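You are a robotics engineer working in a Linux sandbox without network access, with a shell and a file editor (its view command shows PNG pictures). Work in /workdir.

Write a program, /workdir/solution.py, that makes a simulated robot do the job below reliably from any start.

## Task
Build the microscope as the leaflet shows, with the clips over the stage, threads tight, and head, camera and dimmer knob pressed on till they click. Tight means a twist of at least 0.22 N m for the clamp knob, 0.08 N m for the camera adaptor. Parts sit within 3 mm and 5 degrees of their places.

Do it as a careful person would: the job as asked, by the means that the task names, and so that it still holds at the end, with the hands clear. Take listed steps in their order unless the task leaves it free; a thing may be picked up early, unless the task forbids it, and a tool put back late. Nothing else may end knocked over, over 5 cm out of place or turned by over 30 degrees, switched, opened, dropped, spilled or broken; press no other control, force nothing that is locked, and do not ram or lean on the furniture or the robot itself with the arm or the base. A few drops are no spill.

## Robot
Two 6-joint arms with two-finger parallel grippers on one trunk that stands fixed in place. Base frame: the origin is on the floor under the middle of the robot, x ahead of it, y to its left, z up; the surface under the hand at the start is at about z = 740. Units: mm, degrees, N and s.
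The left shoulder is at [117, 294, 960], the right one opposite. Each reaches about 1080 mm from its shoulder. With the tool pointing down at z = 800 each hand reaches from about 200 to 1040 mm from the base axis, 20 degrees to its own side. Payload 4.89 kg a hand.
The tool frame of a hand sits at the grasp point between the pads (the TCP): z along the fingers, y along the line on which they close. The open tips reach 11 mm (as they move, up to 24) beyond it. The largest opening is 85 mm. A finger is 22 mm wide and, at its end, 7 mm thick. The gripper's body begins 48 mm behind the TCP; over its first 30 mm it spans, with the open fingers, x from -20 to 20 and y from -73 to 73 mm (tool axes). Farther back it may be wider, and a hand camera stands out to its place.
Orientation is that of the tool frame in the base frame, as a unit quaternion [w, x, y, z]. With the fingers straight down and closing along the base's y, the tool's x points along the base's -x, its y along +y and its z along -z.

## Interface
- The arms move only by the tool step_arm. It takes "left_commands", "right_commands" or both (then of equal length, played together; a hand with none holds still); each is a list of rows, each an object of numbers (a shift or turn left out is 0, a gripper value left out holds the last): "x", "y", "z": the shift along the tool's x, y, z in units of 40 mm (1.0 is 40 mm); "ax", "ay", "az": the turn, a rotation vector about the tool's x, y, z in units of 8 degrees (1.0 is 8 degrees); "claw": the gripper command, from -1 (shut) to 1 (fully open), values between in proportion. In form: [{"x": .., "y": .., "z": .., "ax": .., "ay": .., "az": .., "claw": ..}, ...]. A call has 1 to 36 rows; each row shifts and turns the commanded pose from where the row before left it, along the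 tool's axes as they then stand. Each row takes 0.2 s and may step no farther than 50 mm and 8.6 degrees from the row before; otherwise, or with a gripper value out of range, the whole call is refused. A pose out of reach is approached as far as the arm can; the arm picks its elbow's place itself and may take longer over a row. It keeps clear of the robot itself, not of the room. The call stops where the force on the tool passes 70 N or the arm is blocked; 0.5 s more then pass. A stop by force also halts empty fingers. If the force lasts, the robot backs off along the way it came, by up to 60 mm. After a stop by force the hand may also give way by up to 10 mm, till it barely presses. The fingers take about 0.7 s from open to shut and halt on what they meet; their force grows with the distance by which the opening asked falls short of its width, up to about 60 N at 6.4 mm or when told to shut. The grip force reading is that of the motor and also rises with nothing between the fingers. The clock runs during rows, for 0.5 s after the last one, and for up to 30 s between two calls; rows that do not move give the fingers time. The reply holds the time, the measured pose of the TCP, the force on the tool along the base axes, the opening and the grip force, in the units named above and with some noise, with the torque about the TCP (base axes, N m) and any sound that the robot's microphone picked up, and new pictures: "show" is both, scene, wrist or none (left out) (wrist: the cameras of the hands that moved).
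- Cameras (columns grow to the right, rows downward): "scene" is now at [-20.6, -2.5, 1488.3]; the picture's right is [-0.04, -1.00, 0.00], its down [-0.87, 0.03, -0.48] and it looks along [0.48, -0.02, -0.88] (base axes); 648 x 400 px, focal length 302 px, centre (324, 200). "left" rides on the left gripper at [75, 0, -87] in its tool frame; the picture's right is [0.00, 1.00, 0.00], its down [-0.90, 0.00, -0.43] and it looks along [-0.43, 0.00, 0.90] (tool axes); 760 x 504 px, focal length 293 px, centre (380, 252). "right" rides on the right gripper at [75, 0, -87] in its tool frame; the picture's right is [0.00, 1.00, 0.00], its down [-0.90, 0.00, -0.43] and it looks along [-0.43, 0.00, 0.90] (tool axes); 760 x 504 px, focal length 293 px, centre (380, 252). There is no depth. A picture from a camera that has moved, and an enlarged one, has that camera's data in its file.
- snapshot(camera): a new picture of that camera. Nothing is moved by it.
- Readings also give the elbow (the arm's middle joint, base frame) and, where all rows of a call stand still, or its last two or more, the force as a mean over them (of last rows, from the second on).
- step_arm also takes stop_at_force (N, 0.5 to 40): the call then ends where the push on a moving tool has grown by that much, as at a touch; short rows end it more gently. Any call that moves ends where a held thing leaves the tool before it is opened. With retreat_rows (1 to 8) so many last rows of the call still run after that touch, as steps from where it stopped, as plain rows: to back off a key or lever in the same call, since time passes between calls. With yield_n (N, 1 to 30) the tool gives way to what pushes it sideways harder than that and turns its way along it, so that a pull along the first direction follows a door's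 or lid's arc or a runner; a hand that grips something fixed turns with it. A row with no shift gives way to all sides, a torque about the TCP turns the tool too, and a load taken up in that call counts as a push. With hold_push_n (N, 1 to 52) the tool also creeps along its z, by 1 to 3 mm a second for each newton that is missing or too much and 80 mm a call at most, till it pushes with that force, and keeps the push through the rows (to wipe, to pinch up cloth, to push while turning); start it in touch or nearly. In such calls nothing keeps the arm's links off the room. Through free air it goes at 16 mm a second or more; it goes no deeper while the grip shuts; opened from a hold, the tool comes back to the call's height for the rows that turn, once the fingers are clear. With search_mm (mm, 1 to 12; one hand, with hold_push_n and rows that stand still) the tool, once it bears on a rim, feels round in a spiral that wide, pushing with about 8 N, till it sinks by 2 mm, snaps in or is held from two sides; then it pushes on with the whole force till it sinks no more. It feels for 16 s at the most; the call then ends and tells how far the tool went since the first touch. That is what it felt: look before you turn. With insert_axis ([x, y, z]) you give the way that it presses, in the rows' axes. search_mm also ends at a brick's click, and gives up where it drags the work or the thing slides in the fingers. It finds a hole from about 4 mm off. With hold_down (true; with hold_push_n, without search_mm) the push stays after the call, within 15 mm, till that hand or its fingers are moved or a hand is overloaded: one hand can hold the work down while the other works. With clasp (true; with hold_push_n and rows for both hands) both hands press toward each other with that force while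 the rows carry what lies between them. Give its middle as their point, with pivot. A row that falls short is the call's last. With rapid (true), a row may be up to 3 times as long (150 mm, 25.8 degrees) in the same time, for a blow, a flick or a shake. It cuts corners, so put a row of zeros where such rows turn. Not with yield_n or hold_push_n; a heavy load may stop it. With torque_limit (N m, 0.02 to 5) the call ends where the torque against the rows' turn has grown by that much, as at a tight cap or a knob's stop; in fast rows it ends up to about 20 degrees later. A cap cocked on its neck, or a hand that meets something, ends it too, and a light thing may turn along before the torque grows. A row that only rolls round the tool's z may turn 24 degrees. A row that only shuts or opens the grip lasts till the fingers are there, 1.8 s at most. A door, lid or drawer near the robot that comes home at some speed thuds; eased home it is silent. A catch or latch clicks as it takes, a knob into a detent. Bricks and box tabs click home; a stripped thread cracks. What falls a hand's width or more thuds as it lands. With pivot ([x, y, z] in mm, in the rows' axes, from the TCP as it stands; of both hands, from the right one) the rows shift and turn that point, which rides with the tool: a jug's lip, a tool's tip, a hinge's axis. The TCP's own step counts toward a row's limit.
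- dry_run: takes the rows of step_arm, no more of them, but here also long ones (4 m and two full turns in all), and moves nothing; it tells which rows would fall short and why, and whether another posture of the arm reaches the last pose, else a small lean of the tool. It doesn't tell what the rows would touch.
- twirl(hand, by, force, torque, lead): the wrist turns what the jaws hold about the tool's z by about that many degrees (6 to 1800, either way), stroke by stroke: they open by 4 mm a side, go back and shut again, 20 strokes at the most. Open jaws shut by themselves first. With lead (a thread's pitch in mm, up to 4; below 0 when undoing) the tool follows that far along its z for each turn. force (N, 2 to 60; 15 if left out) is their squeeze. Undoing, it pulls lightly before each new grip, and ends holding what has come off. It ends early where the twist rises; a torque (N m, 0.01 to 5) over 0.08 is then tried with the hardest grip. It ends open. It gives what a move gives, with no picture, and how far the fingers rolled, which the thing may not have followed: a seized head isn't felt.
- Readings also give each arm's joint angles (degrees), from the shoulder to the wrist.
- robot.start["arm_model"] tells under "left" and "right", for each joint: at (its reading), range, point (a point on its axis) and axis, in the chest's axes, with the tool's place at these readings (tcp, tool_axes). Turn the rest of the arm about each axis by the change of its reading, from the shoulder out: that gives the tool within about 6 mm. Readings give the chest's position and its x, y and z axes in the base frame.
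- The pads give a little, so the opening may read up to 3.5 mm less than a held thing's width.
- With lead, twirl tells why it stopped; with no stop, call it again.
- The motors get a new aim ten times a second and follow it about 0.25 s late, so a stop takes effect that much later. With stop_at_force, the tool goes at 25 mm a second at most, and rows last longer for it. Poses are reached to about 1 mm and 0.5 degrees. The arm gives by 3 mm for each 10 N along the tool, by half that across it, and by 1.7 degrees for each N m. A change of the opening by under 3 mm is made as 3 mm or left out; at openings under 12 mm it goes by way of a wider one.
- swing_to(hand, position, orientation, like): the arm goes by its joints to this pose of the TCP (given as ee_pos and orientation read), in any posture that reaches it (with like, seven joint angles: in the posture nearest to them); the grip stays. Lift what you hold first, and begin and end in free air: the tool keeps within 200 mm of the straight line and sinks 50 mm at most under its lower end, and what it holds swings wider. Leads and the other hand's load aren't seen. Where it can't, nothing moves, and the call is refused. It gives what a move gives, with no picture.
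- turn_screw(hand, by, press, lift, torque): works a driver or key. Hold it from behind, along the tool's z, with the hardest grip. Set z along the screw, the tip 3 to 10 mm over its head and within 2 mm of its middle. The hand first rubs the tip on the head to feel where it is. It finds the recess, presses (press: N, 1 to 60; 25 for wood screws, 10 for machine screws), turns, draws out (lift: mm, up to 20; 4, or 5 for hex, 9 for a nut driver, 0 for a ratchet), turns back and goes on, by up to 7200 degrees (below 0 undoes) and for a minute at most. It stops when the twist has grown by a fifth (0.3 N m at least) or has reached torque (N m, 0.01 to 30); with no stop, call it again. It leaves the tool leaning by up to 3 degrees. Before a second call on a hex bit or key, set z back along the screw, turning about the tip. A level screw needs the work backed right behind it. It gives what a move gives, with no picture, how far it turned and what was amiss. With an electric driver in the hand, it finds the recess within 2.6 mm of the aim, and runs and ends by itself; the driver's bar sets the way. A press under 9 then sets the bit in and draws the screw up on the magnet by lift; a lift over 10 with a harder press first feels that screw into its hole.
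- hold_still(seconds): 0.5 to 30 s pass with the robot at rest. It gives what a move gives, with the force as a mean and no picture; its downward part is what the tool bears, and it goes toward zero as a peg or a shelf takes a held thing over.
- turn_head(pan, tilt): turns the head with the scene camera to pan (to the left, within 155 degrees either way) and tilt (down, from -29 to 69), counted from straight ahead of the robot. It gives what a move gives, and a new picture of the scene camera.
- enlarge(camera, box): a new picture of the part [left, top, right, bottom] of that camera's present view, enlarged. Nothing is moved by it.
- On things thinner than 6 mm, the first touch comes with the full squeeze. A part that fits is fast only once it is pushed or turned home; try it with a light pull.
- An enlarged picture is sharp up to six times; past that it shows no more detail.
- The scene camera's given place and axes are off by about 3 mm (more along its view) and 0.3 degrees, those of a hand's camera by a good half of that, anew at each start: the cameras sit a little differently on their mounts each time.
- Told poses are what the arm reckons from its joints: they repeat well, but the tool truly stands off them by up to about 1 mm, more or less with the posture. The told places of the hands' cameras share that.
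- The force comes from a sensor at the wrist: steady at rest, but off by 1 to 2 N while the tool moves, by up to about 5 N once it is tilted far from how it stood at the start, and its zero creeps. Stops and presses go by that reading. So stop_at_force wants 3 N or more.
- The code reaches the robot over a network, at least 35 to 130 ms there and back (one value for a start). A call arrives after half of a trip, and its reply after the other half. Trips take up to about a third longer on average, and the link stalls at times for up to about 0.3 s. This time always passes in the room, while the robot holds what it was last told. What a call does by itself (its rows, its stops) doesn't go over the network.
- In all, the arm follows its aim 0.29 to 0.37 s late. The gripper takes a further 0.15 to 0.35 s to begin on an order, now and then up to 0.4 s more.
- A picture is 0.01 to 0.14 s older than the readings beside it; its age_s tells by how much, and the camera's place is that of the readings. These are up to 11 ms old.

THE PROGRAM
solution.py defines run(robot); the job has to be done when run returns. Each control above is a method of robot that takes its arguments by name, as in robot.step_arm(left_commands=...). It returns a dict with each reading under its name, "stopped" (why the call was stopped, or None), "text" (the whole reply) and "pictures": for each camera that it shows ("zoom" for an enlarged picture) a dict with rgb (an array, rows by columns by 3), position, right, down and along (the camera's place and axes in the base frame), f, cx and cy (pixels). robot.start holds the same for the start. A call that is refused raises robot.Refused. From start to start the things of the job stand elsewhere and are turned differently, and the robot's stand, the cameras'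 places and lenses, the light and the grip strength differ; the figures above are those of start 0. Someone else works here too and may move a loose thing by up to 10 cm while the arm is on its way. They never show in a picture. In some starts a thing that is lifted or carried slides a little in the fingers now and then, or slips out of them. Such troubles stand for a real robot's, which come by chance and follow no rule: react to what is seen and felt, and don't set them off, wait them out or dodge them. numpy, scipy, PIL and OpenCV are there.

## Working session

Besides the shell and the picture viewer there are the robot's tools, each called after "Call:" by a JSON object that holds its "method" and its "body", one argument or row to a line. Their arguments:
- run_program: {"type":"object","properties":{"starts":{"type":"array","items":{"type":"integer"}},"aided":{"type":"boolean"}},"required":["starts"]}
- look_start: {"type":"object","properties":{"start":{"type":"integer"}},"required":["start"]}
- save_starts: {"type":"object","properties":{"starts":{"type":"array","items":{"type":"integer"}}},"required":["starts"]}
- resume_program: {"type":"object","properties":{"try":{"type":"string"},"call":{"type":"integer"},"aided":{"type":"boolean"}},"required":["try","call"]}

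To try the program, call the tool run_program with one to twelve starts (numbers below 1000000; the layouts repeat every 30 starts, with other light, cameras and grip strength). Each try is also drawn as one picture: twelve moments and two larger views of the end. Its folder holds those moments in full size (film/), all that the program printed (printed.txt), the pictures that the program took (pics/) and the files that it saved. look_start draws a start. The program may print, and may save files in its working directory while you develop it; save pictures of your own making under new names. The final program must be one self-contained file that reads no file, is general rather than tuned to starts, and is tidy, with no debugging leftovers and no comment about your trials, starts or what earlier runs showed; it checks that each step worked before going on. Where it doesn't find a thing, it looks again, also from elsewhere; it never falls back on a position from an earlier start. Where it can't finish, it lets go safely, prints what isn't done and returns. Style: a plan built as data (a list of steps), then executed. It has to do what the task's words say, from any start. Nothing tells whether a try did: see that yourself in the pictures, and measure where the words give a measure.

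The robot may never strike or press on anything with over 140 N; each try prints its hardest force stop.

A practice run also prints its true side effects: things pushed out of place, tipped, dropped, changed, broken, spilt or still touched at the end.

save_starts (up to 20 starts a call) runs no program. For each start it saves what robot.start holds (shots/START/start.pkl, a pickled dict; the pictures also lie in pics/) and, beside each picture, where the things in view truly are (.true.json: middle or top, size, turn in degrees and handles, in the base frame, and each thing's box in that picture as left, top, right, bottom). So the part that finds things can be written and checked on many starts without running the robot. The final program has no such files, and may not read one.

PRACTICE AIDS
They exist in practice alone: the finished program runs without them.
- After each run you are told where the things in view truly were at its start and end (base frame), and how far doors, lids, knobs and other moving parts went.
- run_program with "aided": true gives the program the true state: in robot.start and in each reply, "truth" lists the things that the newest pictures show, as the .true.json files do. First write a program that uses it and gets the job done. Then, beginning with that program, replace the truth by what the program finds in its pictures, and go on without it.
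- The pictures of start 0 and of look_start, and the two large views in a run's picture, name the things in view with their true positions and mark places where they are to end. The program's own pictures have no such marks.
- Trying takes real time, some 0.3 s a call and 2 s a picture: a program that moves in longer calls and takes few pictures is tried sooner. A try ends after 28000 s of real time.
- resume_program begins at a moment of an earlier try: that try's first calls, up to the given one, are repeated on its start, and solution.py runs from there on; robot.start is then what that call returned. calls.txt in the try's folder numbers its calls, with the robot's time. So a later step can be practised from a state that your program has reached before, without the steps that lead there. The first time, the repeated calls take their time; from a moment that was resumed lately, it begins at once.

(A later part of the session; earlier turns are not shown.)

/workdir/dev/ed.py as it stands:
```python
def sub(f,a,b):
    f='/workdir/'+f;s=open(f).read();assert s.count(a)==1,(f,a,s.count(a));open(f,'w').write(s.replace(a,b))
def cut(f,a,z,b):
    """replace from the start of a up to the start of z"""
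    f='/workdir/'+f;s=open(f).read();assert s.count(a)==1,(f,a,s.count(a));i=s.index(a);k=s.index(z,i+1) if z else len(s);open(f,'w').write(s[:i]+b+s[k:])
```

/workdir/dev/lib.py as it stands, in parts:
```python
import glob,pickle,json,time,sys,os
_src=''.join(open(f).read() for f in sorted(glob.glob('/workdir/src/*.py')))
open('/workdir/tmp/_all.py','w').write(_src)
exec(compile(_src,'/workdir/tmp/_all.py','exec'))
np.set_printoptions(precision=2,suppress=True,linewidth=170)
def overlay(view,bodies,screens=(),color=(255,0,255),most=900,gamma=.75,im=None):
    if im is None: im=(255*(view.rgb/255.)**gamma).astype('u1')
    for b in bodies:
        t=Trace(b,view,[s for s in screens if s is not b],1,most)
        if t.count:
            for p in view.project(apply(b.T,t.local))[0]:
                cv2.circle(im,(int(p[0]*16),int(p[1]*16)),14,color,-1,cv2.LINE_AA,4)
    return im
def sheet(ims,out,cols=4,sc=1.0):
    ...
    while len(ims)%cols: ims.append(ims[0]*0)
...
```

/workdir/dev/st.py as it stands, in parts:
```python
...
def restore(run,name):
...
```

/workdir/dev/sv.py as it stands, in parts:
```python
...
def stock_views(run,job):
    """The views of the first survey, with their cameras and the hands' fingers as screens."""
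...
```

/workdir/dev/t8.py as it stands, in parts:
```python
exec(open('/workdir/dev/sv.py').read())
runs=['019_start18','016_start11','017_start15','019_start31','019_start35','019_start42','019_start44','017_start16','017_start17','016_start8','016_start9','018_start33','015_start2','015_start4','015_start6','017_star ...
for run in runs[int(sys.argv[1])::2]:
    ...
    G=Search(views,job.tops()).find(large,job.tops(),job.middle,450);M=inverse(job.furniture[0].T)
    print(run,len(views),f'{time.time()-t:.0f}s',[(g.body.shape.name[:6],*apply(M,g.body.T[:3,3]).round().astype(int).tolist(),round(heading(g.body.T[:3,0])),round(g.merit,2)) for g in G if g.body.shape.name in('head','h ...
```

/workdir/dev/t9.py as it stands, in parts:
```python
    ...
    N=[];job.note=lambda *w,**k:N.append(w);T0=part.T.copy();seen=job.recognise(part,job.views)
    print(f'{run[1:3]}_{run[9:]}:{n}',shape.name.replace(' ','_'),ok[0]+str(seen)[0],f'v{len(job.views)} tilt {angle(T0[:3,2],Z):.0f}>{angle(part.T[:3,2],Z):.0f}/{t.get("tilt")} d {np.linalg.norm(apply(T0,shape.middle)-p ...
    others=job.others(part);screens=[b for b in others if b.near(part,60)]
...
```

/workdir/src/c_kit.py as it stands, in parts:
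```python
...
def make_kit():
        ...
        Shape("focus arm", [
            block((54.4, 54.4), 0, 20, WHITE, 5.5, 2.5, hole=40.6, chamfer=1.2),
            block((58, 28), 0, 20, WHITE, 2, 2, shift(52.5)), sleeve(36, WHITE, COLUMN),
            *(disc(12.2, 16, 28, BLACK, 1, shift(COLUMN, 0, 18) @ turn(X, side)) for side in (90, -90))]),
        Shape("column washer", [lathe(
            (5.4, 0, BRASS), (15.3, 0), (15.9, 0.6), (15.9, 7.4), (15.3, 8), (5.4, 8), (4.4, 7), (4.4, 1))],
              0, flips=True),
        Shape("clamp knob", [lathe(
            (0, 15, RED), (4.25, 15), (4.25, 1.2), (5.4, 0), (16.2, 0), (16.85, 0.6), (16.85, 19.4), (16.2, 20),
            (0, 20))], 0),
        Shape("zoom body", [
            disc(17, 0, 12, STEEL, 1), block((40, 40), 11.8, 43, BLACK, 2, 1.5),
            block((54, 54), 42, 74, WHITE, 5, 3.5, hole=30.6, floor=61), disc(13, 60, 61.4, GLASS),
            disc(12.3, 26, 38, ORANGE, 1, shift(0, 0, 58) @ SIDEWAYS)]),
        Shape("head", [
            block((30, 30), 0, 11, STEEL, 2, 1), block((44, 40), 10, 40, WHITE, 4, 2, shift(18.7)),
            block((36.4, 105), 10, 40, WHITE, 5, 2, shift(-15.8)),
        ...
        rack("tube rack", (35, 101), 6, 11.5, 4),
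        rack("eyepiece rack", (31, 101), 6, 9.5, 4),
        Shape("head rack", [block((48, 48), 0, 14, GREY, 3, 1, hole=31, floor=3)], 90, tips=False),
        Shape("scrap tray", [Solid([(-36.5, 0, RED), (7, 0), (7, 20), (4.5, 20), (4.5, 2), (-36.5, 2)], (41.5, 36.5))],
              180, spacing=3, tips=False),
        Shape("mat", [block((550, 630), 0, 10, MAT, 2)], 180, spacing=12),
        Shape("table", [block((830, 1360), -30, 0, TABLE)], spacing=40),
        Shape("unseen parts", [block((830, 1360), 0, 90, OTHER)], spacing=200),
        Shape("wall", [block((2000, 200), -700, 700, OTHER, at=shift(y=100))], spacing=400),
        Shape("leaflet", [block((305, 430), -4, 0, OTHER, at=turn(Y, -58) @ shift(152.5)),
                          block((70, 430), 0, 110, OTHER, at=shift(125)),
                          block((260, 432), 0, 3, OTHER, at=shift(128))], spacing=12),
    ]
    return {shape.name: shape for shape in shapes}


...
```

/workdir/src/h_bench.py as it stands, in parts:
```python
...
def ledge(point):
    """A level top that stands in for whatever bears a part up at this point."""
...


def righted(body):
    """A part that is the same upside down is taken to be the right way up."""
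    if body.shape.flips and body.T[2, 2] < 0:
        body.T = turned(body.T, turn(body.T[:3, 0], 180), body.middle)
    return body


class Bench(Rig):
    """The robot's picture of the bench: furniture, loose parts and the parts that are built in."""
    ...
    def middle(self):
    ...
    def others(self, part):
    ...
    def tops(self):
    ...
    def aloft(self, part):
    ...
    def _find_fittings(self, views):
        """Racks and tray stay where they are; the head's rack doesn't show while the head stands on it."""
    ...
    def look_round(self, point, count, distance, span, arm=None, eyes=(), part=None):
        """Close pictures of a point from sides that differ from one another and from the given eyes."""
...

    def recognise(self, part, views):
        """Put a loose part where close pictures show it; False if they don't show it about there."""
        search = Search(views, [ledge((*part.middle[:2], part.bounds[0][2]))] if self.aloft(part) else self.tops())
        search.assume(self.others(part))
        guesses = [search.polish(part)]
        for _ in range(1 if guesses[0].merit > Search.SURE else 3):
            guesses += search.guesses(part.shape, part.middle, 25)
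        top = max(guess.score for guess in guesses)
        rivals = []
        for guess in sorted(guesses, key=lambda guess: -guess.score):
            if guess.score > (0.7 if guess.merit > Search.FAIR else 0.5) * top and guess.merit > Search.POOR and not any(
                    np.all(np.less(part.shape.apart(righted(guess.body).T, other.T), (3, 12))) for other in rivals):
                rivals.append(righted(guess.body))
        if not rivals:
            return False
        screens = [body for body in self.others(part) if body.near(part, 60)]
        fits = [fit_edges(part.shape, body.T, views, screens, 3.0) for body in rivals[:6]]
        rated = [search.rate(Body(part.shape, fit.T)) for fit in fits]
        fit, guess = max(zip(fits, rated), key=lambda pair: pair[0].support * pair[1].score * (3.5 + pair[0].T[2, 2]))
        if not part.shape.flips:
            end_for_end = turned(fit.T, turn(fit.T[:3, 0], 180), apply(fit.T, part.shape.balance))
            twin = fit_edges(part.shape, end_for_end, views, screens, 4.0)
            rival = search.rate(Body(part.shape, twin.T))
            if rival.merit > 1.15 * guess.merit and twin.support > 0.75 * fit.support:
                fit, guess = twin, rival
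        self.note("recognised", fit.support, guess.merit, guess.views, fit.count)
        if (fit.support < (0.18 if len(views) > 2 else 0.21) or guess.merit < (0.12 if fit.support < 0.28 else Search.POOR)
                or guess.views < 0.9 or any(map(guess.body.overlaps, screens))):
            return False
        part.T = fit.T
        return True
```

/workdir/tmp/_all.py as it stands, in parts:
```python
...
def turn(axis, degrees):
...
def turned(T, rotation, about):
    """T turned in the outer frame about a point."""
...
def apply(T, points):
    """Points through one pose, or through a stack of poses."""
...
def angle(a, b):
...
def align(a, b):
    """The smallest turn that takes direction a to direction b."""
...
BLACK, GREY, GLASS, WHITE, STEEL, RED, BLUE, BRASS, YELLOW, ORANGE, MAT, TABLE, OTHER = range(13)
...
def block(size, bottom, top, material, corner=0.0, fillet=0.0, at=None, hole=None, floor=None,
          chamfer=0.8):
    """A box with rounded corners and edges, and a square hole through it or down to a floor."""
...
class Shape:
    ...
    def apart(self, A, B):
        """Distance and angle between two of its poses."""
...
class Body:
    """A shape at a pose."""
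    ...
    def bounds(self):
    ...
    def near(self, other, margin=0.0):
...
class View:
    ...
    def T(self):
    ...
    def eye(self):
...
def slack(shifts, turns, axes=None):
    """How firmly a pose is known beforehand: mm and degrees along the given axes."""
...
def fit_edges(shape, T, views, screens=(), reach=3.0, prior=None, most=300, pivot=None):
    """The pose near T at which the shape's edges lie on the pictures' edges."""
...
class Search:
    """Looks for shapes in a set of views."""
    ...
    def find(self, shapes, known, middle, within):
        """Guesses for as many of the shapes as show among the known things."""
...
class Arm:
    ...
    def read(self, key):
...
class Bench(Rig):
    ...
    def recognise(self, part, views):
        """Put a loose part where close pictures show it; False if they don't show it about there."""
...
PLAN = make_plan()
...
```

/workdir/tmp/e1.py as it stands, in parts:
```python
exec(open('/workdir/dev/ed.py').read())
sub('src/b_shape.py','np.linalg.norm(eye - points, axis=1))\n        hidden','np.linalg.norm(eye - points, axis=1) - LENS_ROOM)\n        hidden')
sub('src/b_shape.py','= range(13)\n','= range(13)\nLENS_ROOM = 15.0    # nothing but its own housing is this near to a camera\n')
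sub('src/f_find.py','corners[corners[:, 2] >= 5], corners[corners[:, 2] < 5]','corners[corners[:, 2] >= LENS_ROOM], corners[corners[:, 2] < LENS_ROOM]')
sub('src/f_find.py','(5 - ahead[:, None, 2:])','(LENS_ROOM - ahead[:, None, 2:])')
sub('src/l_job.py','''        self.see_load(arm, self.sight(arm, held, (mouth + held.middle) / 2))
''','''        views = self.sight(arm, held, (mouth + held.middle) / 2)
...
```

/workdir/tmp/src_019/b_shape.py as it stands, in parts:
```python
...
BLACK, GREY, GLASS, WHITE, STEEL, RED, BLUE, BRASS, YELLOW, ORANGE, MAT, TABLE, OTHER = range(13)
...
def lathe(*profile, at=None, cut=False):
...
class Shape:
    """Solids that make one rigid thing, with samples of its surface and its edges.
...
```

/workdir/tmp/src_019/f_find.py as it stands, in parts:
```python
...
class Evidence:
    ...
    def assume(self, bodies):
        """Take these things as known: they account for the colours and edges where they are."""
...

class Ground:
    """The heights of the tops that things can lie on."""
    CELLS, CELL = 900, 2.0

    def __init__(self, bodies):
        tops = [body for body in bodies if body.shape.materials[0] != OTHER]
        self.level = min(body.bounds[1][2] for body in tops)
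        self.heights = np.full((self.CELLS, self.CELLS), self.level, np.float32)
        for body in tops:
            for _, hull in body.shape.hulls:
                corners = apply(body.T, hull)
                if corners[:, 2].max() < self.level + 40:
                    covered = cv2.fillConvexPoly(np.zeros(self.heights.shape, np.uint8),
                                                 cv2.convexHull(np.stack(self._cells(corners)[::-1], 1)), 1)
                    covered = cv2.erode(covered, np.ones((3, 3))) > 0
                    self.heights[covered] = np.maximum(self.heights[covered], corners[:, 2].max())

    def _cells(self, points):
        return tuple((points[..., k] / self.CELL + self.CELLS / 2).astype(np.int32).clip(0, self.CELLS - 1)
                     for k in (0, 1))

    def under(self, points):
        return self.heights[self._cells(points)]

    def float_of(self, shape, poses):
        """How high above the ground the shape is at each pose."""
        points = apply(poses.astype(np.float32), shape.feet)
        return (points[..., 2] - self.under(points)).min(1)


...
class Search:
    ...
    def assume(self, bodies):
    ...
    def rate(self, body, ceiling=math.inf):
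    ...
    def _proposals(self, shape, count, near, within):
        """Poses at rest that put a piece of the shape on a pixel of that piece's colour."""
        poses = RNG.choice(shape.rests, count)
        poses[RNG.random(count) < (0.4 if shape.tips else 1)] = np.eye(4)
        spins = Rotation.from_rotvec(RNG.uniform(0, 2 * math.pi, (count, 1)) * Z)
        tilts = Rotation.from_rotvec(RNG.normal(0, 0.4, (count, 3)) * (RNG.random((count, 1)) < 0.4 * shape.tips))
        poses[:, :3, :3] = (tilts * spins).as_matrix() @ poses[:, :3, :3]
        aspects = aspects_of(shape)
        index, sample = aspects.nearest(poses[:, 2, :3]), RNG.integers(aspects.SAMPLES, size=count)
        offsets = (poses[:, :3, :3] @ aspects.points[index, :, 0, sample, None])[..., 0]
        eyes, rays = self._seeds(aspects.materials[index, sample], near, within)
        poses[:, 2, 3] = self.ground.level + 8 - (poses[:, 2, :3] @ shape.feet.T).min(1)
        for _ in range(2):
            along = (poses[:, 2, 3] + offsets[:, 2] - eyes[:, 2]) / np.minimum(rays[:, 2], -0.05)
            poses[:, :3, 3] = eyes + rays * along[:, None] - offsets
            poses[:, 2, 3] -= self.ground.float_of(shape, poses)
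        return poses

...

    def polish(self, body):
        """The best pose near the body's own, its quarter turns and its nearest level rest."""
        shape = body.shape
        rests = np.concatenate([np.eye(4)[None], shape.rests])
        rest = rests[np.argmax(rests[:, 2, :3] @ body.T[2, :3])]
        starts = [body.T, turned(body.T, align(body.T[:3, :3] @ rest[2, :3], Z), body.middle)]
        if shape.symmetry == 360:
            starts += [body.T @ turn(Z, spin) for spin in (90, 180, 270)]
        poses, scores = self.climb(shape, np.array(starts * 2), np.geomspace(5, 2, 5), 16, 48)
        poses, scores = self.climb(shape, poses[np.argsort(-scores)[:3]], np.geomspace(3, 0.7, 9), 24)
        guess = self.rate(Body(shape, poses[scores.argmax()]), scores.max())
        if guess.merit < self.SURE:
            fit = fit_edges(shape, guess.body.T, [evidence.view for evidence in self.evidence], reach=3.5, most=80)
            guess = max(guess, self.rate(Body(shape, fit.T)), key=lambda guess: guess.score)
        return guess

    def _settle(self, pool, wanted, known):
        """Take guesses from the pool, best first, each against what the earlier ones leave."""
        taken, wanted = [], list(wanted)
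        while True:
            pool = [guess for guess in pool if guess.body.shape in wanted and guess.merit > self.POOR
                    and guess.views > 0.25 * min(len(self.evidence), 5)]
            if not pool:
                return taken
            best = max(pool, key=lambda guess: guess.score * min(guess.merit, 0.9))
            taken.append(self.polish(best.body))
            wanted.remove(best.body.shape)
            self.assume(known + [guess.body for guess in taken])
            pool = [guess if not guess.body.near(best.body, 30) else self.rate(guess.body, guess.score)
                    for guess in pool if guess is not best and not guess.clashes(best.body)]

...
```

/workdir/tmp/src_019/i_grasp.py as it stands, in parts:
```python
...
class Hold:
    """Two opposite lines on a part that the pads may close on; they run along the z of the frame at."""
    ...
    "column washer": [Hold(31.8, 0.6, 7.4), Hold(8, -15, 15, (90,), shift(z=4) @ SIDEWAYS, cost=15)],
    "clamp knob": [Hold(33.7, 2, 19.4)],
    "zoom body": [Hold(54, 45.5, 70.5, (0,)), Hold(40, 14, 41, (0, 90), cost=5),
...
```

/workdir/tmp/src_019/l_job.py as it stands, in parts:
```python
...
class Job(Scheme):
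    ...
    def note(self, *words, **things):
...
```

```bash
cd /workdir && python - <<'E'
exec(open('/workdir/dev/ed.py').read())
cut('src/h_bench.py','''        if (fit.support < (0.18 if len(views) > 2''',None,'''        plain = fit.support > (0.18 if len(views) > 2 else 0.21) and guess.merit > 0.12
        if guess.views < 0.8 or not (plain or fit.support > 0.28 and guess.merit > Search.POOR):
            return False
        part.T = fit.T
        return True
''')
sub('src/c_kit.py','block((2000, 200), -700, 700, OTHER','block((2000, 200), 0, 700, OTHER')
E
cat > dev/t10.py <<'E'
exec(open('/workdir/dev/sv.py').read())
runs=['019_start18','016_start11','017_start15','019_start31','019_start35','019_start42','019_start44','017_start16','017_start17','016_start8','016_start9','018_start33','015_start2','015_start4','015_start6','017_start10','018_start10','019_start7']
for run in runs[int(sys.argv[1])::2]:
    job=restore(run,'s00');job.furniture=job.furniture[:4];old=job.loose;job.loose=[]
    views=stock_views(run,job);t=time.time();job._find_fittings(views)
    G=Search(views,job.tops()).find([s.shape for s in PLAN],[*job.furniture,job.base],job.middle,450)
    odd=[]
    for g in G:
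        b=righted(g.body);o=min([o for o in old if o.shape is b.shape],key=lambda o:np.linalg.norm(o.middle-b.middle))
        if np.linalg.norm(o.middle-b.middle)>6 or g.merit<.3: odd.append((b.shape.name,*b.middle.round().astype(int).tolist(),round(angle(b.T[:3,2],Z)),round(g.merit,2),'was',*o.middle.round().astype(int).tolist(),round(angle(o.T[:3,2],Z))))
    print(run,len(job.furniture)-4,len(G),f'{time.time()-t:.0f}s',odd,flush=True)
E
export OMP_NUM_THREADS=1; time (python dev/t10.py 0 > tmp/o0.txt 2>&1 & python dev/t10.py 1 > tmp/o1.txt 2>&1; wait); cat tmp/o0.txt tmp/o1.txt
```

```text
019_start18 5 20 31s [('stage clip', 414, 101, 755, 83, 0.28, 'was', 413, 101, 755, 89), ('stage clip', 389, 265, 754, 92, 0.27, 'was', 390, 265, 756, 91)]
017_start15 5 20 23s []
019_start35 5 20 32s [('stage clip', 313, 136, 752, 82, 0.21, 'was', 309, 139, 744, 68)]
019_start44 5 20 38s []
017_start17 5 20 29s [('stage clip', 375, 397, 745, 87, 0.28, 'was', 374, 397, 748, 96)]
016_start9 5 20 27s []
015_start2 5 20 40s []
015_start6 5 20 27s [('stage clip', 387, 238, 755, 87, 0.24, 'was', 387, 238, 755, 86)]
018_start10 5 20 36s [('dimmer knob', 200, -117, 749, 88, 0.24, 'was', 486, -48, 755, 142)]
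016_start11 5 20 30s []
019_start31 5 20 28s []
019_start42 5 20 29s [('stage clip', 258, 286, 757, 87, 0.25, 'was', 258, 286, 757, 89)]
017_start16 5 20 29s [('stage clip', 241, 322, 747, 92, 0.23, 'was', 240, 322, 746, 94)]
016_start8 5 20 41s []
018_start33 5 20 32s [('stage clip', 380, 265, 746, 85, 0.22, 'was', 380, 265, 747, 85)]
015_start4 5 20 31s []
017_start10 5 20 30s [('dimmer knob', 200, -117, 749, 88, 0.24, 'was', 487, -46, 757, 174)]
019_start7 5 20 31s []
real	4m57.138s
user	9m38.895s
sys	0m1.687s
```

```bash
cd /workdir && export OMP_NUM_THREADS=1; time (python dev/t9.py 0 > tmp/o0.txt 2>&1 & python dev/t9.py 1 > tmp/o1.txt 2>&1; wait); cat tmp/o0.txt tmp/o1.txt | wc -l; cat tmp/o0.txt tmp/o1.txt | sort -V | awk '$3!="FF" && ($3!="TT" || $8>2.5 || $9<0.22 || $11<1.0)'
```

```text
550
15_1:10 stage_clip TT v2 tilt 88>88/90 d 3.7 0.3 0.37 2.0 612.0
16_9:9 stage_clip TT v2 tilt 91>92/90 d 2.8 0.28 0.36 1.99 606.0
17_10:1 dimmer_knob TT v2 tilt 88>43/90 d 4.7 0.28 0.21 1.12 96.0
17_10:3 dimmer_knob TF v4 tilt 90>90/90 d 0.0 0.31 0.22 0.66 76.0
17_10:6 dimmer_knob FT v2 tilt 90>69/90 d 41.3 0.31 0.06 2.0 363.0
17_10:27 stage_clip TT v2 tilt 90>47/90 d 4.9 0.31 0.28 2.0 535.0
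17_10:35 stage_clip TT v2 tilt 73>74/90 d 2.7 0.29 0.36 1.62 569.0
17_10:73 zoom_body TT v2 tilt 76>76/76 d 7.7 0.31 0.53 2.0 535.0
17_10:77 zoom_body TT v2 tilt 76>76/76 d 7.5 0.3 0.54 2.0 540.0
17_16:22 stage_clip TT v2 tilt 90>90/90 d 6.1 0.24 0.26 2.0 570.0
18_7:9 stage_clip TT v2 tilt 88>88/90 d 2.6 0.3 0.39 2.0 612.0
18_7:11 stage_clip TT v2 tilt 81>90/90 d 3.8 0.28 0.32 2.0 598.0
18_10:1 dimmer_knob TT v2 tilt 78>88/90 d 5.8 0.29 0.16 0.9 86.0
18_10:3 dimmer_knob TF v4 tilt 110>110/90 d 0.0 0.3 0.26 0.73 82.0
18_10:7 dimmer_knob TF v4 tilt 140>140/90 d 0.0 0.22 0.05 4.0 768.0
18_10:9 dimmer_knob TF v2 tilt 118>118/90 d 0.0 0.25 0.06 2.0 363.0
18_10:40 stage_clip TT v2 tilt 77>80/90 d 5.3 0.26 0.32 2.0 611.0
18_33:18 stage_clip TT v2 tilt 85>85/90 d 5.7 0.29 0.32 2.0 612.0
18_33:46 clamp_knob TF v2 tilt 2>2/None d 0.0 0.2 0.92 2.0 259.0
18_39:10 stage_clip TT v2 tilt 91>91/90 d 4.5 0.27 0.38 2.0 596.0
19_18:53 clamp_knob TF v2 tilt 2>2/None d 0.0 0.08 0.89 2.0 253.0
19_31:19 stage_clip TT v2 tilt 72>90/90 d 2.9 0.22 0.38 2.0 612.0
19_35:22 stage_clip FT v4 tilt 68>127/127 d 12.7 0.21 0.3 4.0 914.0
19_35:24 stage_clip TT v4 tilt 54>127/127 d 14.1 0.21 0.21 4.0 864.0
19_35:43 stage_clip FT v4 tilt 0>180/180 d 30.8 0.31 0.11 4.0 1224.0
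19_35:44 stage_clip FT v2 tilt 179>180/180 d 0.7 0.33 0.07 2.0 612.0
19_35:45 stage_clip FT v4 tilt 179>180/180 d 0.6 0.29 0.06 4.0 1224.0
19_35:47 stage_clip TF v2 tilt 81>81/180 d 0.0 0.2 0.3 0.68 163.0
19_35:58 stage_clip FT v2 tilt 25>37/180 d 5.1 0.34 0.05 1.66 317.0
19_35:65 stage_clip TF v4 tilt 71>71/180 d 0.0 0.45 0.22 0.36 83.0
19_35:68 stage_clip TT v2 tilt 88>43/180 d 13.3 0.22 0.13 0.88 199.0
19_35:69 stage_clip TF v2 tilt 62>62/180 d 0.0 0.29 0.32 0.64 148.0
19_35:72 stage_clip TF v2 tilt 106>106/180 d 0.0 0.15 0.26 0.08 130.0
19_44:13 stage_clip TT v2 tilt 91>90/90 d 3.3 0.39 0.4 2.0 612.0
19_44:73 camera_adaptor TF v4 tilt 57>57/None d 0.0 0.39 0.26 0.26 180.0
19_44:74 camera_adaptor TF v2 tilt 86>86/None d 0.0 0.57 0.3 0.25 139.0
real	3m22.047s
user	6m34.557s
sys	0m2.507s
```

```bash
cd /workdir && cat > dev/t11.py <<'E'
exec(open('/workdir/dev/st.py').read())
ims=[]
for a in sys.argv[1:]:
    run,n=a.split(':');n=int(n);run=f'0{run[:2]}_start{run[3:]}'
    for rep in range(3):
        job=restore(run,f'n{n:03d}');part=job.noted[0];shape=part.shape
        job.loose=[b for b in job.loose if not(b.shape is shape and np.linalg.norm(b.T[:3,3]-part.T[:3,3])<1)]+[part]
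        N=[];job.note=lambda *w,**k:N.append(w);seen=job.recognise(part,job.views)
        print(a,seen,round(angle(part.T[:3,2],Z)),round(angle(part.T[:3,0],Z)),[np.round(w[1:],2).tolist() for w in N])
    ims+=[overlay(v,[part],most=250)[60:444,130:630] for v in job.views[:2]]
sheet(ims,'/workdir/tmp/a.png',4,.76)
E
OMP_NUM_THREADS=1 python dev/t11.py 17_10:27 17_10:35 18_10:40 19_7:22 19_18:53 18_33:46
```

```text
17_10:27 True 90 96 [[0.32, 0.32, 2.0, 606.0]]
17_10:27 True 90 96 [[0.32, 0.31, 2.0, 602.0]]
17_10:27 True 90 96 [[0.31, 0.31, 2.0, 604.0]]
17_10:35 True 76 100 [[0.27, 0.35, 1.62, 552.0]]
17_10:35 True 74 104 [[0.27, 0.37, 1.64, 581.0]]
17_10:35 True 76 100 [[0.28, 0.4, 1.61, 552.0]]
18_10:40 True 79 91 [[0.25, 0.38, 2.0, 612.0]]
18_10:40 True 77 91 [[0.26, 0.35, 2.0, 601.0]]
18_10:40 True 79 92 [[0.25, 0.35, 2.0, 612.0]]
19_7:22 True 91 96 [[0.31, 0.36, 2.0, 586.0]]
19_7:22 True 90 96 [[0.32, 0.37, 2.0, 588.0]]
19_7:22 True 91 96 [[0.32, 0.37, 2.0, 586.0]]
19_18:53 True 2 92 [[0.21, 0.88, 2.0, 252.0]]
19_18:53 True 2 92 [[0.3, 0.91, 2.0, 255.0]]
19_18:53 True 3 93 [[0.29, 0.87, 2.0, 250.0]]
18_33:46 True 2 92 [[0.29, 0.88, 2.0, 258.0]]
18_33:46 False 2 90 [[0.12, 0.88, 2.0, 259.0]]
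18_33:46 True 2 90 [[0.34, 0.91, 2.0, 259.0]]
```

View /workdir/tmp/a.png

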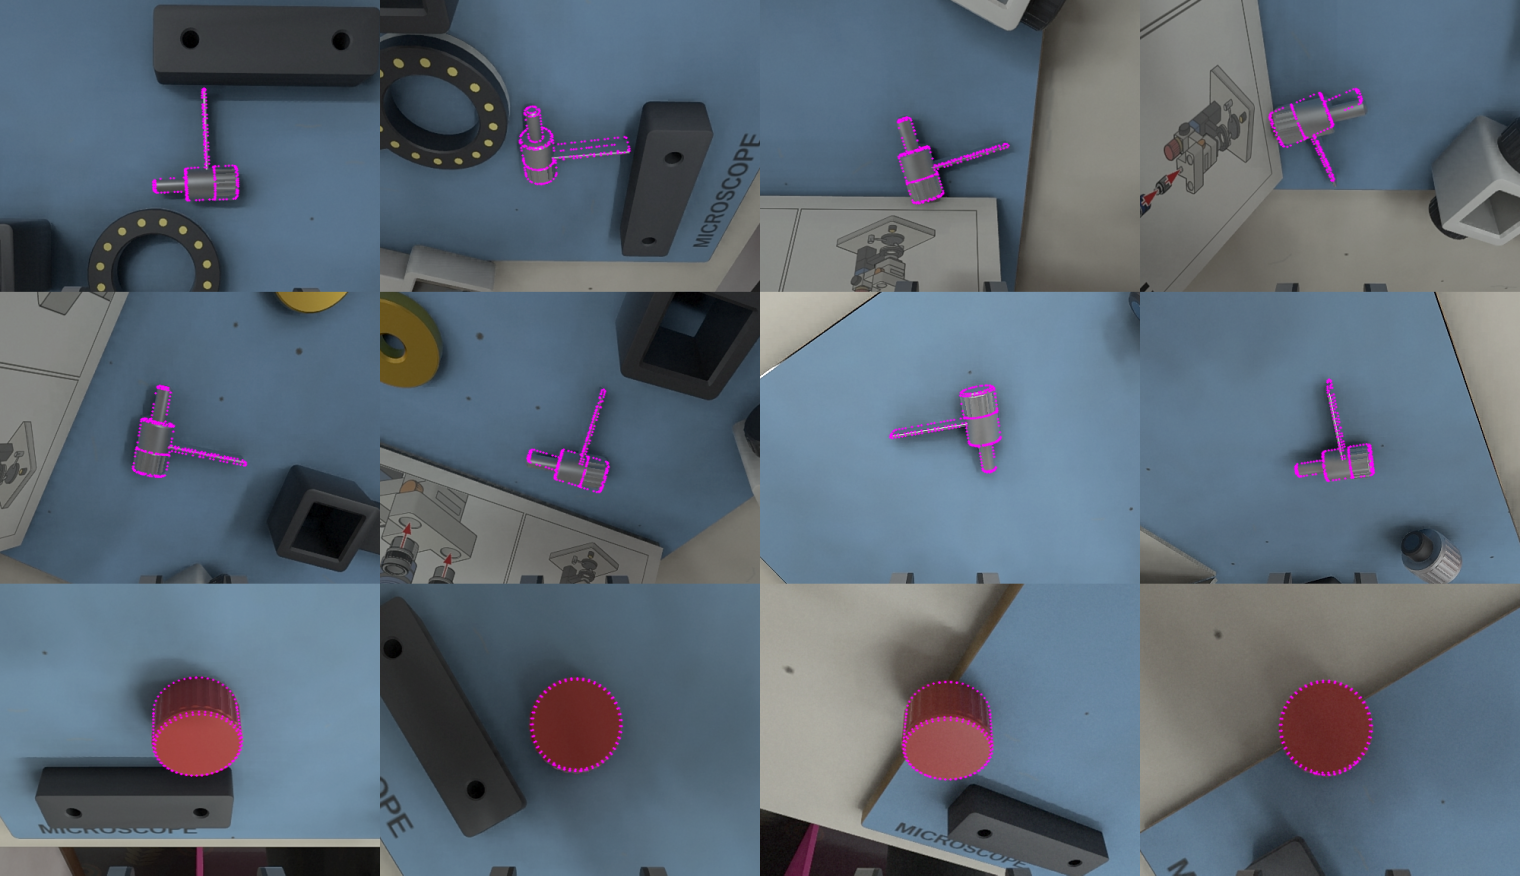

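```bash
cd /workdir && sed -n 150,262p src/b_shape.py && python - <<'E'
exec(open('/workdir/dev/st.py').read())
import re
cases=[]
for d in sorted(glob.glob('/workdir/runs/01[89]_start*')):
    for f in sorted(glob.glob(d+'/n*.pkl')):
        pass
    step=''
    for l in open(d+'/log.txt'):
        if l.startswith('== '): step=l
        m=re.search(r' inspect True .*\[(\d+)\]$',l.strip())
        if m and 'clamp knob' in step: cases.append((os.path.basename(d),int(m.group(1))))
jobs=[restore(r,f'n{n:03d}') for r,n in cases[:9]]
for r,h,c in [(16.85,20,.6),(16.6,20,.6),(17.1,20,.6),(17.35,20,.6),(16.85,19.5,.6),(16.85,20.5,.6),(16.85,20,1.1),(17.1,20,1.1),(16.85,20,.1)]:
    sh=Shape('k',[lathe((0,15,RED),(4.25,15),(4.25,1.2),(5.4,0),(r-c,0),(r,c),(r,h-c),(r-c,h),(0,h))],0)
    S=[[fit_edges(sh,j.noted[0].T,j.views,(),3.).support for _ in range(3)] for j in jobs]
    print(r,h,c,np.mean(S).round(3),np.min(S).round(2))
E
```

```text
class Shape:
    """Solids that make one rigid thing, with samples of its surface and its edges.

    symmetry is the turn about z that leaves it as it was: 0 for a round thing.
    tips tells whether it may be found lying or leaning, flips whether it is the same upside down.
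    """
    scale = np.ones(3, np.float32)

    def __init__(self, name, solids, symmetry=360, spacing=2.0, tips=True, flips=False):
        self.name, self.symmetry, self.spacing, self.tips, self.flips = name, symmetry, spacing, tips, flips
        self.solids = sorted(solids, key=lambda solid: solid.cut)
        meshes = [solid.mesh(spacing) for solid in self.solids]
        self.hulls = [(solid, edges[0][ConvexHull(edges[0], qhull_options="QJ").vertices])
                      for solid, (_, edges) in zip(self.solids, meshes) if not solid.cut]
        faces, edges = ([np.concatenate(column) for column in zip(*rows)] for rows in zip(*meshes))
        keep = self._exposed(faces[0], faces[1]) & (faces[2] > 1e-3)
        self.points, self.normals, self.areas, self.materials = (a[keep] for a in faces)
        keep = self._exposed(edges[0], unit(edges[2] + edges[3])) & (np.abs(edges[1]).sum(1) > 0.05)
        self.edges, self.ways, self.before, self.after, self.creases = (a[keep] for a in edges)
        self.low, self.high = self.edges.min(0), self.edges.max(0)
        self.middle = (self.low + self.high) / 2
        self.radius = float(np.linalg.norm(self.edges - self.middle, axis=1).max())
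        self.corners = self.edges[ConvexHull(self.edges).vertices]
        skin = np.concatenate([self.edges[self.creases], self.edges, self.points])
        self.skin = skin[thin_out(skin, max(4.0, 1.3 * spacing))]
        feet = np.concatenate([self.corners, self.edges[self.creases]])
        self.feet = feet[thin_out(feet, 2 + self.radius / 6)].astype(np.float32)

    def _exposed(self, points, normals):
        depth = 0.1 + 2 * max(solid.step for solid in self.solids)
        return (np.abs(self.distance(points)) < depth) & (self.distance(points + 3 * depth * normals) > 0)

    def distance(self, points):
        """Signed distance from the surface, in the shape's own frame."""
        points = np.asarray(points, np.float32) / self.scale
        d = self.solids[0].distance(points)
        for solid in self.solids[1:]:
            d = np.maximum(d, -solid.distance(points)) if solid.cut else np.minimum(d, solid.distance(points))
        return d

    def squashed(self, factor):
        """The shape with the edges that it shows when it is pressed together along y."""
        shape = copy.copy(self)
        shape.scale = np.array([1, factor, 1], np.float32)
        shape.edges, shape.ways = self.edges * shape.scale, self.ways * shape.scale
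        return shape

    @cached_property
    def walls(self):
        """For each solid, the planes of its hull."""
        return [ConvexHull(hull, qhull_options="QJ").equations for _, hull in self.hulls]

    @cached_property
    def balance(self):
        """Its centre of mass."""
        points = np.random.default_rng(0).uniform(self.low, self.high, (30000, 3))
        return points[self.distance(points) < 0].mean(0) * ((1, 0, 1) if self.symmetry == 360 else (0, 0, 1))

    @cached_property
    def rests(self):
        """Turns in which the shape comes to lie when it is dropped on a level surface."""
        rng, corners = np.random.default_rng(0), (self.corners - self.balance).astype(np.float32)
        downs = unit(rng.normal(size=(100, 3)))
        for wobble in np.geomspace(0.25, 0.004, 30):
            tries = unit(downs[:, None] + wobble * rng.normal(size=(100, 8, 3)) * (np.arange(8) > 0)[:, None])
            downs = tries[np.arange(100), (tries.astype(np.float32) @ corners.T).max(2).argmin(1)]
        return np.array([align(down, -Z) for down in downs])

    @property
    def stands(self):
        """Whether it can be stood upright on a level surface."""
        sole = self.corners[self.corners[:, 2] < self.low[2] + 0.3, :2] - self.balance[:2]
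        return bool(ConvexHull(sole).equations[:, 2].max() < -4)

    def rests_near(self, T):
        """The few different rests that are the least tilted from T, each turned as T is."""
        rests = np.concatenate([np.eye(4)[None][:self.stands], self.rests])
        ups = rests[:, 2, :3]
        if self.symmetry == 0:
            ups = np.outer(np.hypot(ups[:, 0], ups[:, 1]), bearing(heading(T[2, :3]))) + ups * Z
        chosen = []
        for up in ups[np.argsort(-ups @ T[2, :3])]:
            if ((ups @ up > 0.995).sum() >= 5 or up[2] == 1) and all(angle(up, other) > 40 for other in chosen):
                chosen.append(up)
        return [align(T[:3, :3] @ up, Z) @ pose(T[:3, :3]) for up in chosen[:3]]

    def copies(self, T, step=15):
        """The poses that can't be told from T."""
        return np.array([T @ turn(Z, spin) for spin in range(0, 360, self.symmetry or step)])

    def apart(self, A, B):
        """Distance and angle between two of its poses."""
        distance = float(np.linalg.norm(apply(A, self.middle) - apply(B, self.middle)))
        if self.symmetry == 0:
            return distance, angle(A[:3, 2], B[:3, 2])
        return distance, min(gap(A, T)[1] for T in self.copies(B))

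    def hides(self, points, eye):
        """Which points the shape hides from the eye; both are given in its own frame."""
        toward = unit(eye - points)
        along = np.einsum("ij,ij->i", self.middle - points, toward)
        half = self.radius ** 2 - ((self.middle - points) ** 2).sum(1) + along ** 2
        half = np.sqrt(np.maximum(half, 0))
        at = np.maximum(along - half, 0.2)
        end = np.minimum(along + half, np.linalg.norm(eye - points, axis=1) - LENS_ROOM)
        hidden = np.zeros(len(points), bool)
        live = np.flatnonzero(at < end)
        while len(live):
            steps = at[live, None] + np.arange(6) * (0.25 + 0.06 * np.minimum(at[live, None], 20))
            d = self.distance(points[live, None] + steps[..., None] * toward[live, None])
            hidden[live] = d.min(1) < -0.02
            at[live] = steps[:, -1] + np.maximum(d[:, -1], 0.4)
            live = live[~hidden[live] & (at[live] < end[live])]
16.85 20 0.6 0.336 0.01
16.6 20 0.6 0.268 0.07
17.1 20 0.6 0.374 0.32
17.35 20 0.6 0.378 0.33
16.85 19.5 0.6 0.303 0.09
16.85 20.5 0.6 0.338 0.08
16.85 20 1.1 0.318 0.2
17.1 20 1.1 0.345 0.21
16.85 20 0.1 0.37 0.29
```

```bash
cd /workdir && python - <<'E'
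exec(open('/workdir/dev/ed.py').read())
sub('src/c_kit.py','(16.2, 0), (16.85, 0.6), (16.85, 19.4), (16.2, 20),','(16.6, 0), (17.15, 0.5), (17.15, 19.5), (16.6, 20),')
cut('src/f_find.py','    def polish(self, body):','        if shape.symmetry == 360:','''    def rested(self, body):
        """The pose nearest to the body's own at which it would lie at rest on level ground."""
        rests = np.concatenate([np.eye(4)[None], body.shape.rests])
        rest = rests[np.argmax(rests[:, 2, :3] @ body.T[2, :3])]
        return turned(body.T, align(body.T[:3, :3] @ rest[2, :3], Z), body.middle)

    def polish(self, body):
        """The best pose near the body's own, its quarter turns and its nearest rest."""
        shape, starts = body.shape, [body.T, self.rested(body)]
''')
cut('src/h_bench.py','    def recognise(self, part, views):',None,'''    def recognise(self, part, views):
        """Put a loose part where close pictures show it; False if they don't show it about there."""
        shape, screens = part.shape, [body for body in self.others(part) if body.near(part, 60)]
        search = Search(views, [ledge((*part.middle[:2], part.bounds[0][2]))] if self.aloft(part) else self.tops())
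        search.assume(self.others(part))

        def tried(T, reach=3.0, prior=None):
            fit = fit_edges(shape, T, views, screens, reach, prior)
            return fit, search.rate(Body(shape, fit.T))

        tries = [tried(body.T) for body in search.rivals(part)[:6]]
        if not tries:
            return False
        fit, guess = max(tries, key=lambda pair: pair[0].support * pair[1].score * (3.5 + pair[0].T[2, 2]))
        end_for_end = turned(fit.T, turn(fit.T[:3, 0], 180), apply(fit.T, shape.balance))
        other_fit, other = tried(end_for_end, 4.0)
        if not shape.flips and other.merit > 1.15 * guess.merit and other_fit.support > 0.75 * fit.support:
            fit, guess = other_fit, other
        other_fit, other = tried(search.rested(guess.body), 3.0, slack(20, (1, 1, 30)))
        self.note("rested", angle(other_fit.T[2, :3], fit.T[2, :3]), fit.support, other_fit.support, guess.merit, other.merit)
        if other.merit > 0.85 * guess.merit and other_fit.support > 0.95 * fit.support:
            fit, guess = other_fit, other
        self.note("recognised", fit.support, guess.merit, guess.views, fit.count)
        mirrors = (shape.materials == STEEL).all() and fit.support > 0.28       # then its colours tell little
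        if (guess.views < 0.8 or guess.merit < (Search.POOR if mirrors else 0.12)
                or fit.support < (0.18 if len(views) > 3 else 0.21)):
            return False
        part.T = fit.T
        return True
''')
sub('src/f_find.py','''    def _settle(self, pool''','''    def rivals(self, body):
        """The different poses near the body's own that may be the true one, the likeliest first."""
        guesses, rivals = [self.polish(body)], []
        for _ in range(1 if guesses[0].merit > self.SURE else 3):
            guesses += self.guesses(body.shape, body.middle, 25)
        top = max(guess.score for guess in guesses)
        for guess in sorted(guesses, key=lambda guess: -guess.score):
            rival = righted(guess.body)
            if guess.merit > self.POOR and guess.score > (0.7 if guess.merit > self.FAIR else 0.5) * top and not any(
                    np.all(np.less(body.shape.apart(rival.T, other.T), (3, 12))) for other in rivals):
                rivals.append(rival)
        return rivals

    def _settle(self, pool''')
r='''def righted(body):
    """A part that is the same upside down is taken to be the right way up."""
    if body.shape.flips and body.T[2, 2] < 0:
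        body.T = turned(body.T, turn(body.T[:3, 0], 180), body.middle)
    return body


'''
sub('src/h_bench.py',r,'')
sub('src/f_find.py','class Ground:',r+'class Ground:')
sub('src/l_job.py','''        for _ in range(2):
            views += self.look_round(part.middle, 2, 150''','''        for count in (3, 2):
            views += self.look_round(part.middle, count, 150''')
s=open('dev/t9.py').read()
s=s.replace("*(np.round(N[0][1:],2) if N else [])","*(np.round(N[1][1:]+N[0][1:],2) if N else [])")
open('dev/t9.py','w').write(s)
E
export OMP_NUM_THREADS=1; time (python dev/t9.py 0 > tmp/o0.txt 2>&1 & python dev/t9.py 1 > tmp/o1.txt 2>&1; wait); cat tmp/o0.txt tmp/o1.txt | wc -l; cat tmp/o0.txt tmp/o1.txt | sort -V | awk '{split($6,a,"[>/]"); if ($3!="FF" && $1 !~ /19_35:[4-9][0-9]/ && ($3!="TT" || (a[3]!="None" && (a[2]-a[3])^2>16) || ($13>5))) print}'
```

```text
550
15_5:22 stage_clip TT v2 tilt 127>127/127 d 0.0 0.4 0.18 2.0 602.0 39.67 0.4 0.22 0.18 0.0
15_6:11 stage_clip TT v2 tilt 92>91/90 d 0.1 0.28 0.42 1.89 566.0 7.63 0.28 0.27 0.42 0.35
16_12:17 stage_clip TT v2 tilt 31>31/31 d 0.0 0.39 0.5 2.0 543.0 25.63 0.39 0.13 0.5 0.14
16_12:19 stage_clip TT v2 tilt 32>32/31 d 0.1 0.25 0.27 2.0 553.0 27.17 0.25 0.12 0.27 -0.02
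16_12:21 stage_clip TT v2 tilt 31>31/31 d 0.0 0.37 0.39 2.0 529.0 27.43 0.37 0.07 0.39 -0.01
17_7:31 short_spacer TT v2 tilt 26>26/27 d 0.0 0.33 0.59 2.0 433.0 15.97 0.33 0.3 0.59 0.43
17_10:1 dimmer_knob TT v2 tilt 88>43/90 d 4.7 0.25 0.17 1.14 123.0 42.98 0.25 0.06 0.17 0.01
17_10:35 stage_clip TT v2 tilt 73>89/90 d 2.8 0.29 0.37 1.71 612.0 15.87 0.3 0.29 0.37 0.37
17_14:76 eye_tube TT v2 tilt 80>80/79 d 0.1 0.46 0.48 2.0 531.0 8.73 0.46 0.21 0.48 0.42
17_14:90 eye_cup TT v2 tilt 31>31/31 d 0.0 0.46 0.5 2.0 500.0 30.75 0.46 0.18 0.5 0.34
17_14:92 eye_cup TT v2 tilt 31>30/31 d 0.0 0.46 0.53 2.0 530.0 30.64 0.46 0.14 0.53 0.27
17_15:72 camera_adaptor TT v2 tilt 127>127/None d 0.0 0.47 0.62 2.0 536.0 37.09 0.47 0.18 0.62 0.26
17_15:101 eye_cup TT v2 tilt 26>26/26 d 0.0 0.55 0.59 2.0 563.0 25.83 0.55 0.2 0.59 0.34
17_15:105 eye_cup TT v2 tilt 23>23/23 d 0.0 0.61 0.62 2.0 469.0 22.74 0.61 0.14 0.62 0.26
17_16:1 dimmer_knob TT v2 tilt 35>35/35 d 0.0 0.41 0.44 2.0 356.0 34.68 0.41 0.23 0.44 0.3
17_16:2 dimmer_knob TT v2 tilt 36>36/35 d 0.0 0.33 0.44 2.0 367.0 34.85 0.33 0.23 0.44 0.25
17_16:5 dimmer_knob TT v2 tilt 35>35/36 d 0.0 0.4 0.45 2.0 366.0 35.27 0.4 0.26 0.45 0.33
17_16:49 clamp_knob TT v2 tilt 33>34/None d 0.1 0.26 0.58 2.0 282.0 33.08 0.26 0.21 0.58 0.37
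17_16:72 camera TT v2 tilt 22>22/None d 0.1 0.48 0.77 2.0 506.0 22.04 0.48 0.15 0.77 0.13
17_17:10 stage_clip TT v2 tilt 19>19/18 d 0.0 0.23 0.33 2.0 520.0 17.48 0.23 0.16 0.33 0.24
17_17:11 stage_clip TT v2 tilt 18>18/18 d 0.0 0.22 0.33 2.0 523.0 17.03 0.22 0.14 0.33 0.22
17_17:16 stage_clip TT v2 tilt 15>18/18 d 1.1 0.26 0.33 2.0 545.0 17.9 0.26 0.18 0.33 0.21
17_17:84 eye_cup TT v2 tilt 34>34/34 d 0.0 0.47 0.56 2.0 511.0 33.87 0.47 0.13 0.56 0.29
17_17:88 eye_cup TT v2 tilt 27>27/27 d 0.0 0.47 0.47 2.0 503.0 26.46 0.47 0.2 0.47 0.34
18_7:32 short_spacer TT v2 tilt 26>26/28 d 0.0 0.34 0.63 2.0 439.0 25.36 0.34 0.26 0.63 0.44
18_10:1 dimmer_knob TF v2 tilt 78>78/90 d 0.0 0.36 0.21 0.79 77.0 0.41 0.36 0.3 0.21 0.2
18_10:2 dimmer_knob FT v2 tilt 78>96/90 d 31.4 0.28 0.19 0.85 81.0 6.39 0.28 0.25 0.19 0.24
18_10:3 dimmer_knob TF v4 tilt 110>110/90 d 0.0 0.35 0.23 0.68 82.0 12.97 0.35 0.0 0.23 0.0
18_10:7 dimmer_knob TF v4 tilt 140>140/90 d 0.0 0.22 0.05 4.0 768.0 39.6 0.22 0.06 0.05 -0.13
18_10:9 dimmer_knob TF v2 tilt 118>118/90 d 0.0 0.12 0.07 2.0 374.0 17.73 0.12 0.25 0.07 0.05
18_10:40 stage_clip TT v2 tilt 77>77/90 d 2.4 0.26 0.31 2.0 609.0 12.29 0.26 0.24 0.31 0.38
18_10:100 eye_tube TT v2 tilt 79>79/79 d 0.1 0.4 0.45 2.0 514.0 8.67 0.4 0.19 0.45 0.36
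18_33:86 eye_tube TT v2 tilt 80>80/79 d 0.0 0.4 0.58 1.42 405.0 10.22 0.4 0.19 0.58 0.46
18_33:117 eye_cup TT v2 tilt 28>28/29 d 0.0 0.49 0.56 2.0 522.0 28.45 0.49 0.17 0.56 0.3
18_44:79 eye_tube TT v2 tilt 80>80/79 d 0.0 0.56 0.51 2.0 528.0 8.15 0.56 0.25 0.51 0.45
18_44:93 eye_cup TT v2 tilt 31>31/31 d 0.1 0.47 0.57 2.0 528.0 31.0 0.47 0.15 0.57 0.31
19_7:35 short_spacer TT v2 tilt 26>26/28 d 0.0 0.33 0.59 2.0 432.0 16.11 0.33 0.27 0.59 0.46
19_18:1 dimmer_knob TT v2 tilt 37>37/38 d 0.0 0.5 0.64 2.0 381.0 37.47 0.5 0.22 0.64 0.17
19_18:72 camera_adaptor TT v2 tilt 91>91/None d 0.0 0.42 0.64 2.0 554.0 5.92 0.43 0.42 0.62 0.64
19_18:76 camera_adaptor TT v2 tilt 90>90/None d 0.1 0.39 0.64 2.0 508.0 6.28 0.4 0.39 0.65 0.64
19_31:1 dimmer_knob TT v2 tilt 5>5/0 d 0.0 0.49 0.88 2.0 358.0 4.76 0.49 0.46 0.88 0.87
19_31:19 stage_clip TT v2 tilt 72>90/90 d 3.8 0.22 0.36 2.0 612.0 16.8 0.22 0.22 0.3 0.36
19_31:95 eye_cup TT v2 tilt 27>27/27 d 0.0 0.52 0.51 2.0 495.0 26.17 0.52 0.22 0.51 0.31
19_31:97 eye_cup TT v2 tilt 27>27/27 d 0.0 0.51 0.58 2.0 529.0 25.92 0.51 0.2 0.58 0.49
19_35:21 stage_clip FT v2 tilt 68>111/127 d 14.5 0.23 0.28 2.0 578.0 21.74 0.23 0.18 0.28 0.19
19_35:22 stage_clip FT v4 tilt 68>127/127 d 12.8 0.21 0.29 4.0 909.0 39.24 0.21 0.13 0.29 0.12
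19_35:23 stage_clip FT v2 tilt 63>124/127 d 11.6 0.22 0.25 2.0 474.0 35.95 0.22 0.11 0.25 0.17
19_35:24 stage_clip TT v4 tilt 54>127/127 d 14.0 0.22 0.27 4.0 882.0 40.51 0.22 0.12 0.27 0.11
19_42:19 stage_clip TT v2 tilt 84>89/90 d 1.5 0.31 0.28 2.0 612.0 6.62 0.3 0.31 0.28 0.28
19_42:92 eye_cup TT v2 tilt 26>26/26 d 0.0 0.46 0.49 2.0 500.0 25.69 0.46 0.22 0.49 0.38
19_44:21 stage_clip TT v2 tilt 74>90/90 d 2.6 0.33 0.37 2.0 612.0 22.33 0.29 0.33 0.33 0.37
19_44:73 camera_adaptor TF v4 tilt 57>57/None d 0.0 0.41 0.27 0.31 159.0 41.26 0.41 0.34 0.27 0.06
19_44:74 camera_adaptor TF v2 tilt 86>86/None d 0.0 0.55 0.33 0.15 135.0 4.63 0.55 0.51 0.33 0.19
19_44:95 eye_tube TT v2 tilt 80>80/79 d 0.0 0.54 0.48 2.0 600.0 6.56 0.54 0.3 0.48 0.45
19_44:109 eye_cup TT v2 tilt 31>31/31 d 0.0 0.53 0.54 2.0 527.0 31.3 0.53 0.15 0.54 0.29
real	3m41.037s
user	7m15.321s
sys	0m2.145s
```

```bash
cd /workdir && python - <<'E'
exec(open('/workdir/dev/ed.py').read())
sub('src/h_bench.py','''        self.note("rested", angle(other_fit.T[2, :3], fit.T[2, :3]), fit.support, other_fit.support, guess.merit, other.merit)
        if other.merit > 0.85 * guess.merit and other_fit.support > 0.95 * fit.support:''','''        if other.merit * other_fit.support > 0.92 * guess.merit * fit.support:''')
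sub('src/i_grasp.py','Hold(33.7, 2, 19.4)','Hold(34.2, 2, 19.4)')
E
grep -h -B5 -A1 "did not close" runs/01[6-9]_*/log.txt | grep -v "^ *#" | cut -c1-190 | head -70; grep -h " grip " runs/01[89]_*/log.txt | awk '{k=$4; d=$3-$4; n[k]++; s[k]+=d; if(!(k in lo)||d<lo[k])lo[k]=d; if(!(k in hi)||d>hi[k])hi[k]=d} END{for(k in n) printf "%s n%d mean %.1f %.1f..%.1f\n",k,n[k],s[k]/n[k],lo[k],hi[k]}' | sort -n
```

```text
== 0 dimmer knob call 67 t 118 real 232
 156s inspect True [ 563.3 -125.3  757.2] 0.10 ERR [0.3 1.7 0.2] tilt 0 0 [1]
 156s move right w 20 open 34.00 cost 5.56 slants [0. 0.] tip [0.  0.  3.5] cam 11 to [490. -24. 771.] 0
 163s hover 0.64 [-0.3  -0.22  0.1 ] 0.15 ERR [-0.   1.5  0.3] tilt 0 0 [2]
 168s grip 12.00 20 0.0 [ 1.1 -0.2  0.3]
 170s TROUBLE the fingers did not close on the dimmer knob as expected
 180s inspect False [ 563.  -125.5  757.3] 0.10 ERR [ -2.  -52.5   0.3] tilt 0 0 [3]
--
== 18 left eye cup call 700 t 1790 real 2430
 1799s inspect True [ 358.5 -209.6  759. ] 0.40 ERR [-1.5  0.4 -0. ] tilt 0 0 [95]
 1799s move right w 35 open 49.00 cost 6.35 slants [15. 15.] tip [-1.1 -1.   6.6] cam -77 to [477.  10. 973.] 0
 1803s hover 0.66 [ 0.05  0.18 -0.21] 0.06 ERR [-1.4  0.6 -0.2] tilt 0 0 [96]
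 1808s grip 27.50 35 7.0 [ 0.1 -2.8  3. ]
 1810s TROUBLE the fingers did not close on the eye cup as expected
 1817s inspect True [ 357.4 -209.7  758.7] 0.40 ERR [-1.5  0.3 -0.3] tilt 0 0 [97]
 1817s move right w 35 open 49.00 cost 6.39 slants [15. 15.] tip [-0.9 -1.2  6.6] cam 100 to [477.  10. 973.] 0
 1826s hover 0.65 [ 0.03 -0.1  -0.08] 0.12 ERR [-1.5  0.2 -0.3] tilt 0 0 [98]
 1831s grip 27.50 35 7.2 [-0.2 -2.9  2. ]
 1833s TROUBLE the fingers did not close on the eye cup as expected
 1840s inspect True [ 356.8 -209.9  759. ] 0.40 ERR [-1.2  0.1  0. ] tilt 0 0 [99]
1.20 n2 mean -0.0 -0.2..0.1
6.90 n1 mean -0.1 -0.1..-0.1
14 n5 mean 0.1 0.0..0.1
14.40 n50 mean -0.4 -1.0..-0.3
20 n19 mean -0.7 -8.0..0.0
22 n9 mean 0.0 0.0..0.1
26 n22 mean -0.1 -0.5..1.0
28 n59 mean -0.2 -1.2..0.2
31.80 n10 mean -0.1 -1.1..0.2
33.70 n14 mean -0.1 -0.6..0.4
34 n23 mean 0.0 -0.2..0.4
35 n23 mean -5.2 -7.5..-4.6
36 n13 mean -0.4 -0.9..0.1
40 n17 mean -0.0 -0.1..0.0
54 n11 mean 0.0 -0.1..0.1
56 n11 mean -0.5 -1.2..-0.1
65 n2 mean 0.3 0.3..0.3
```

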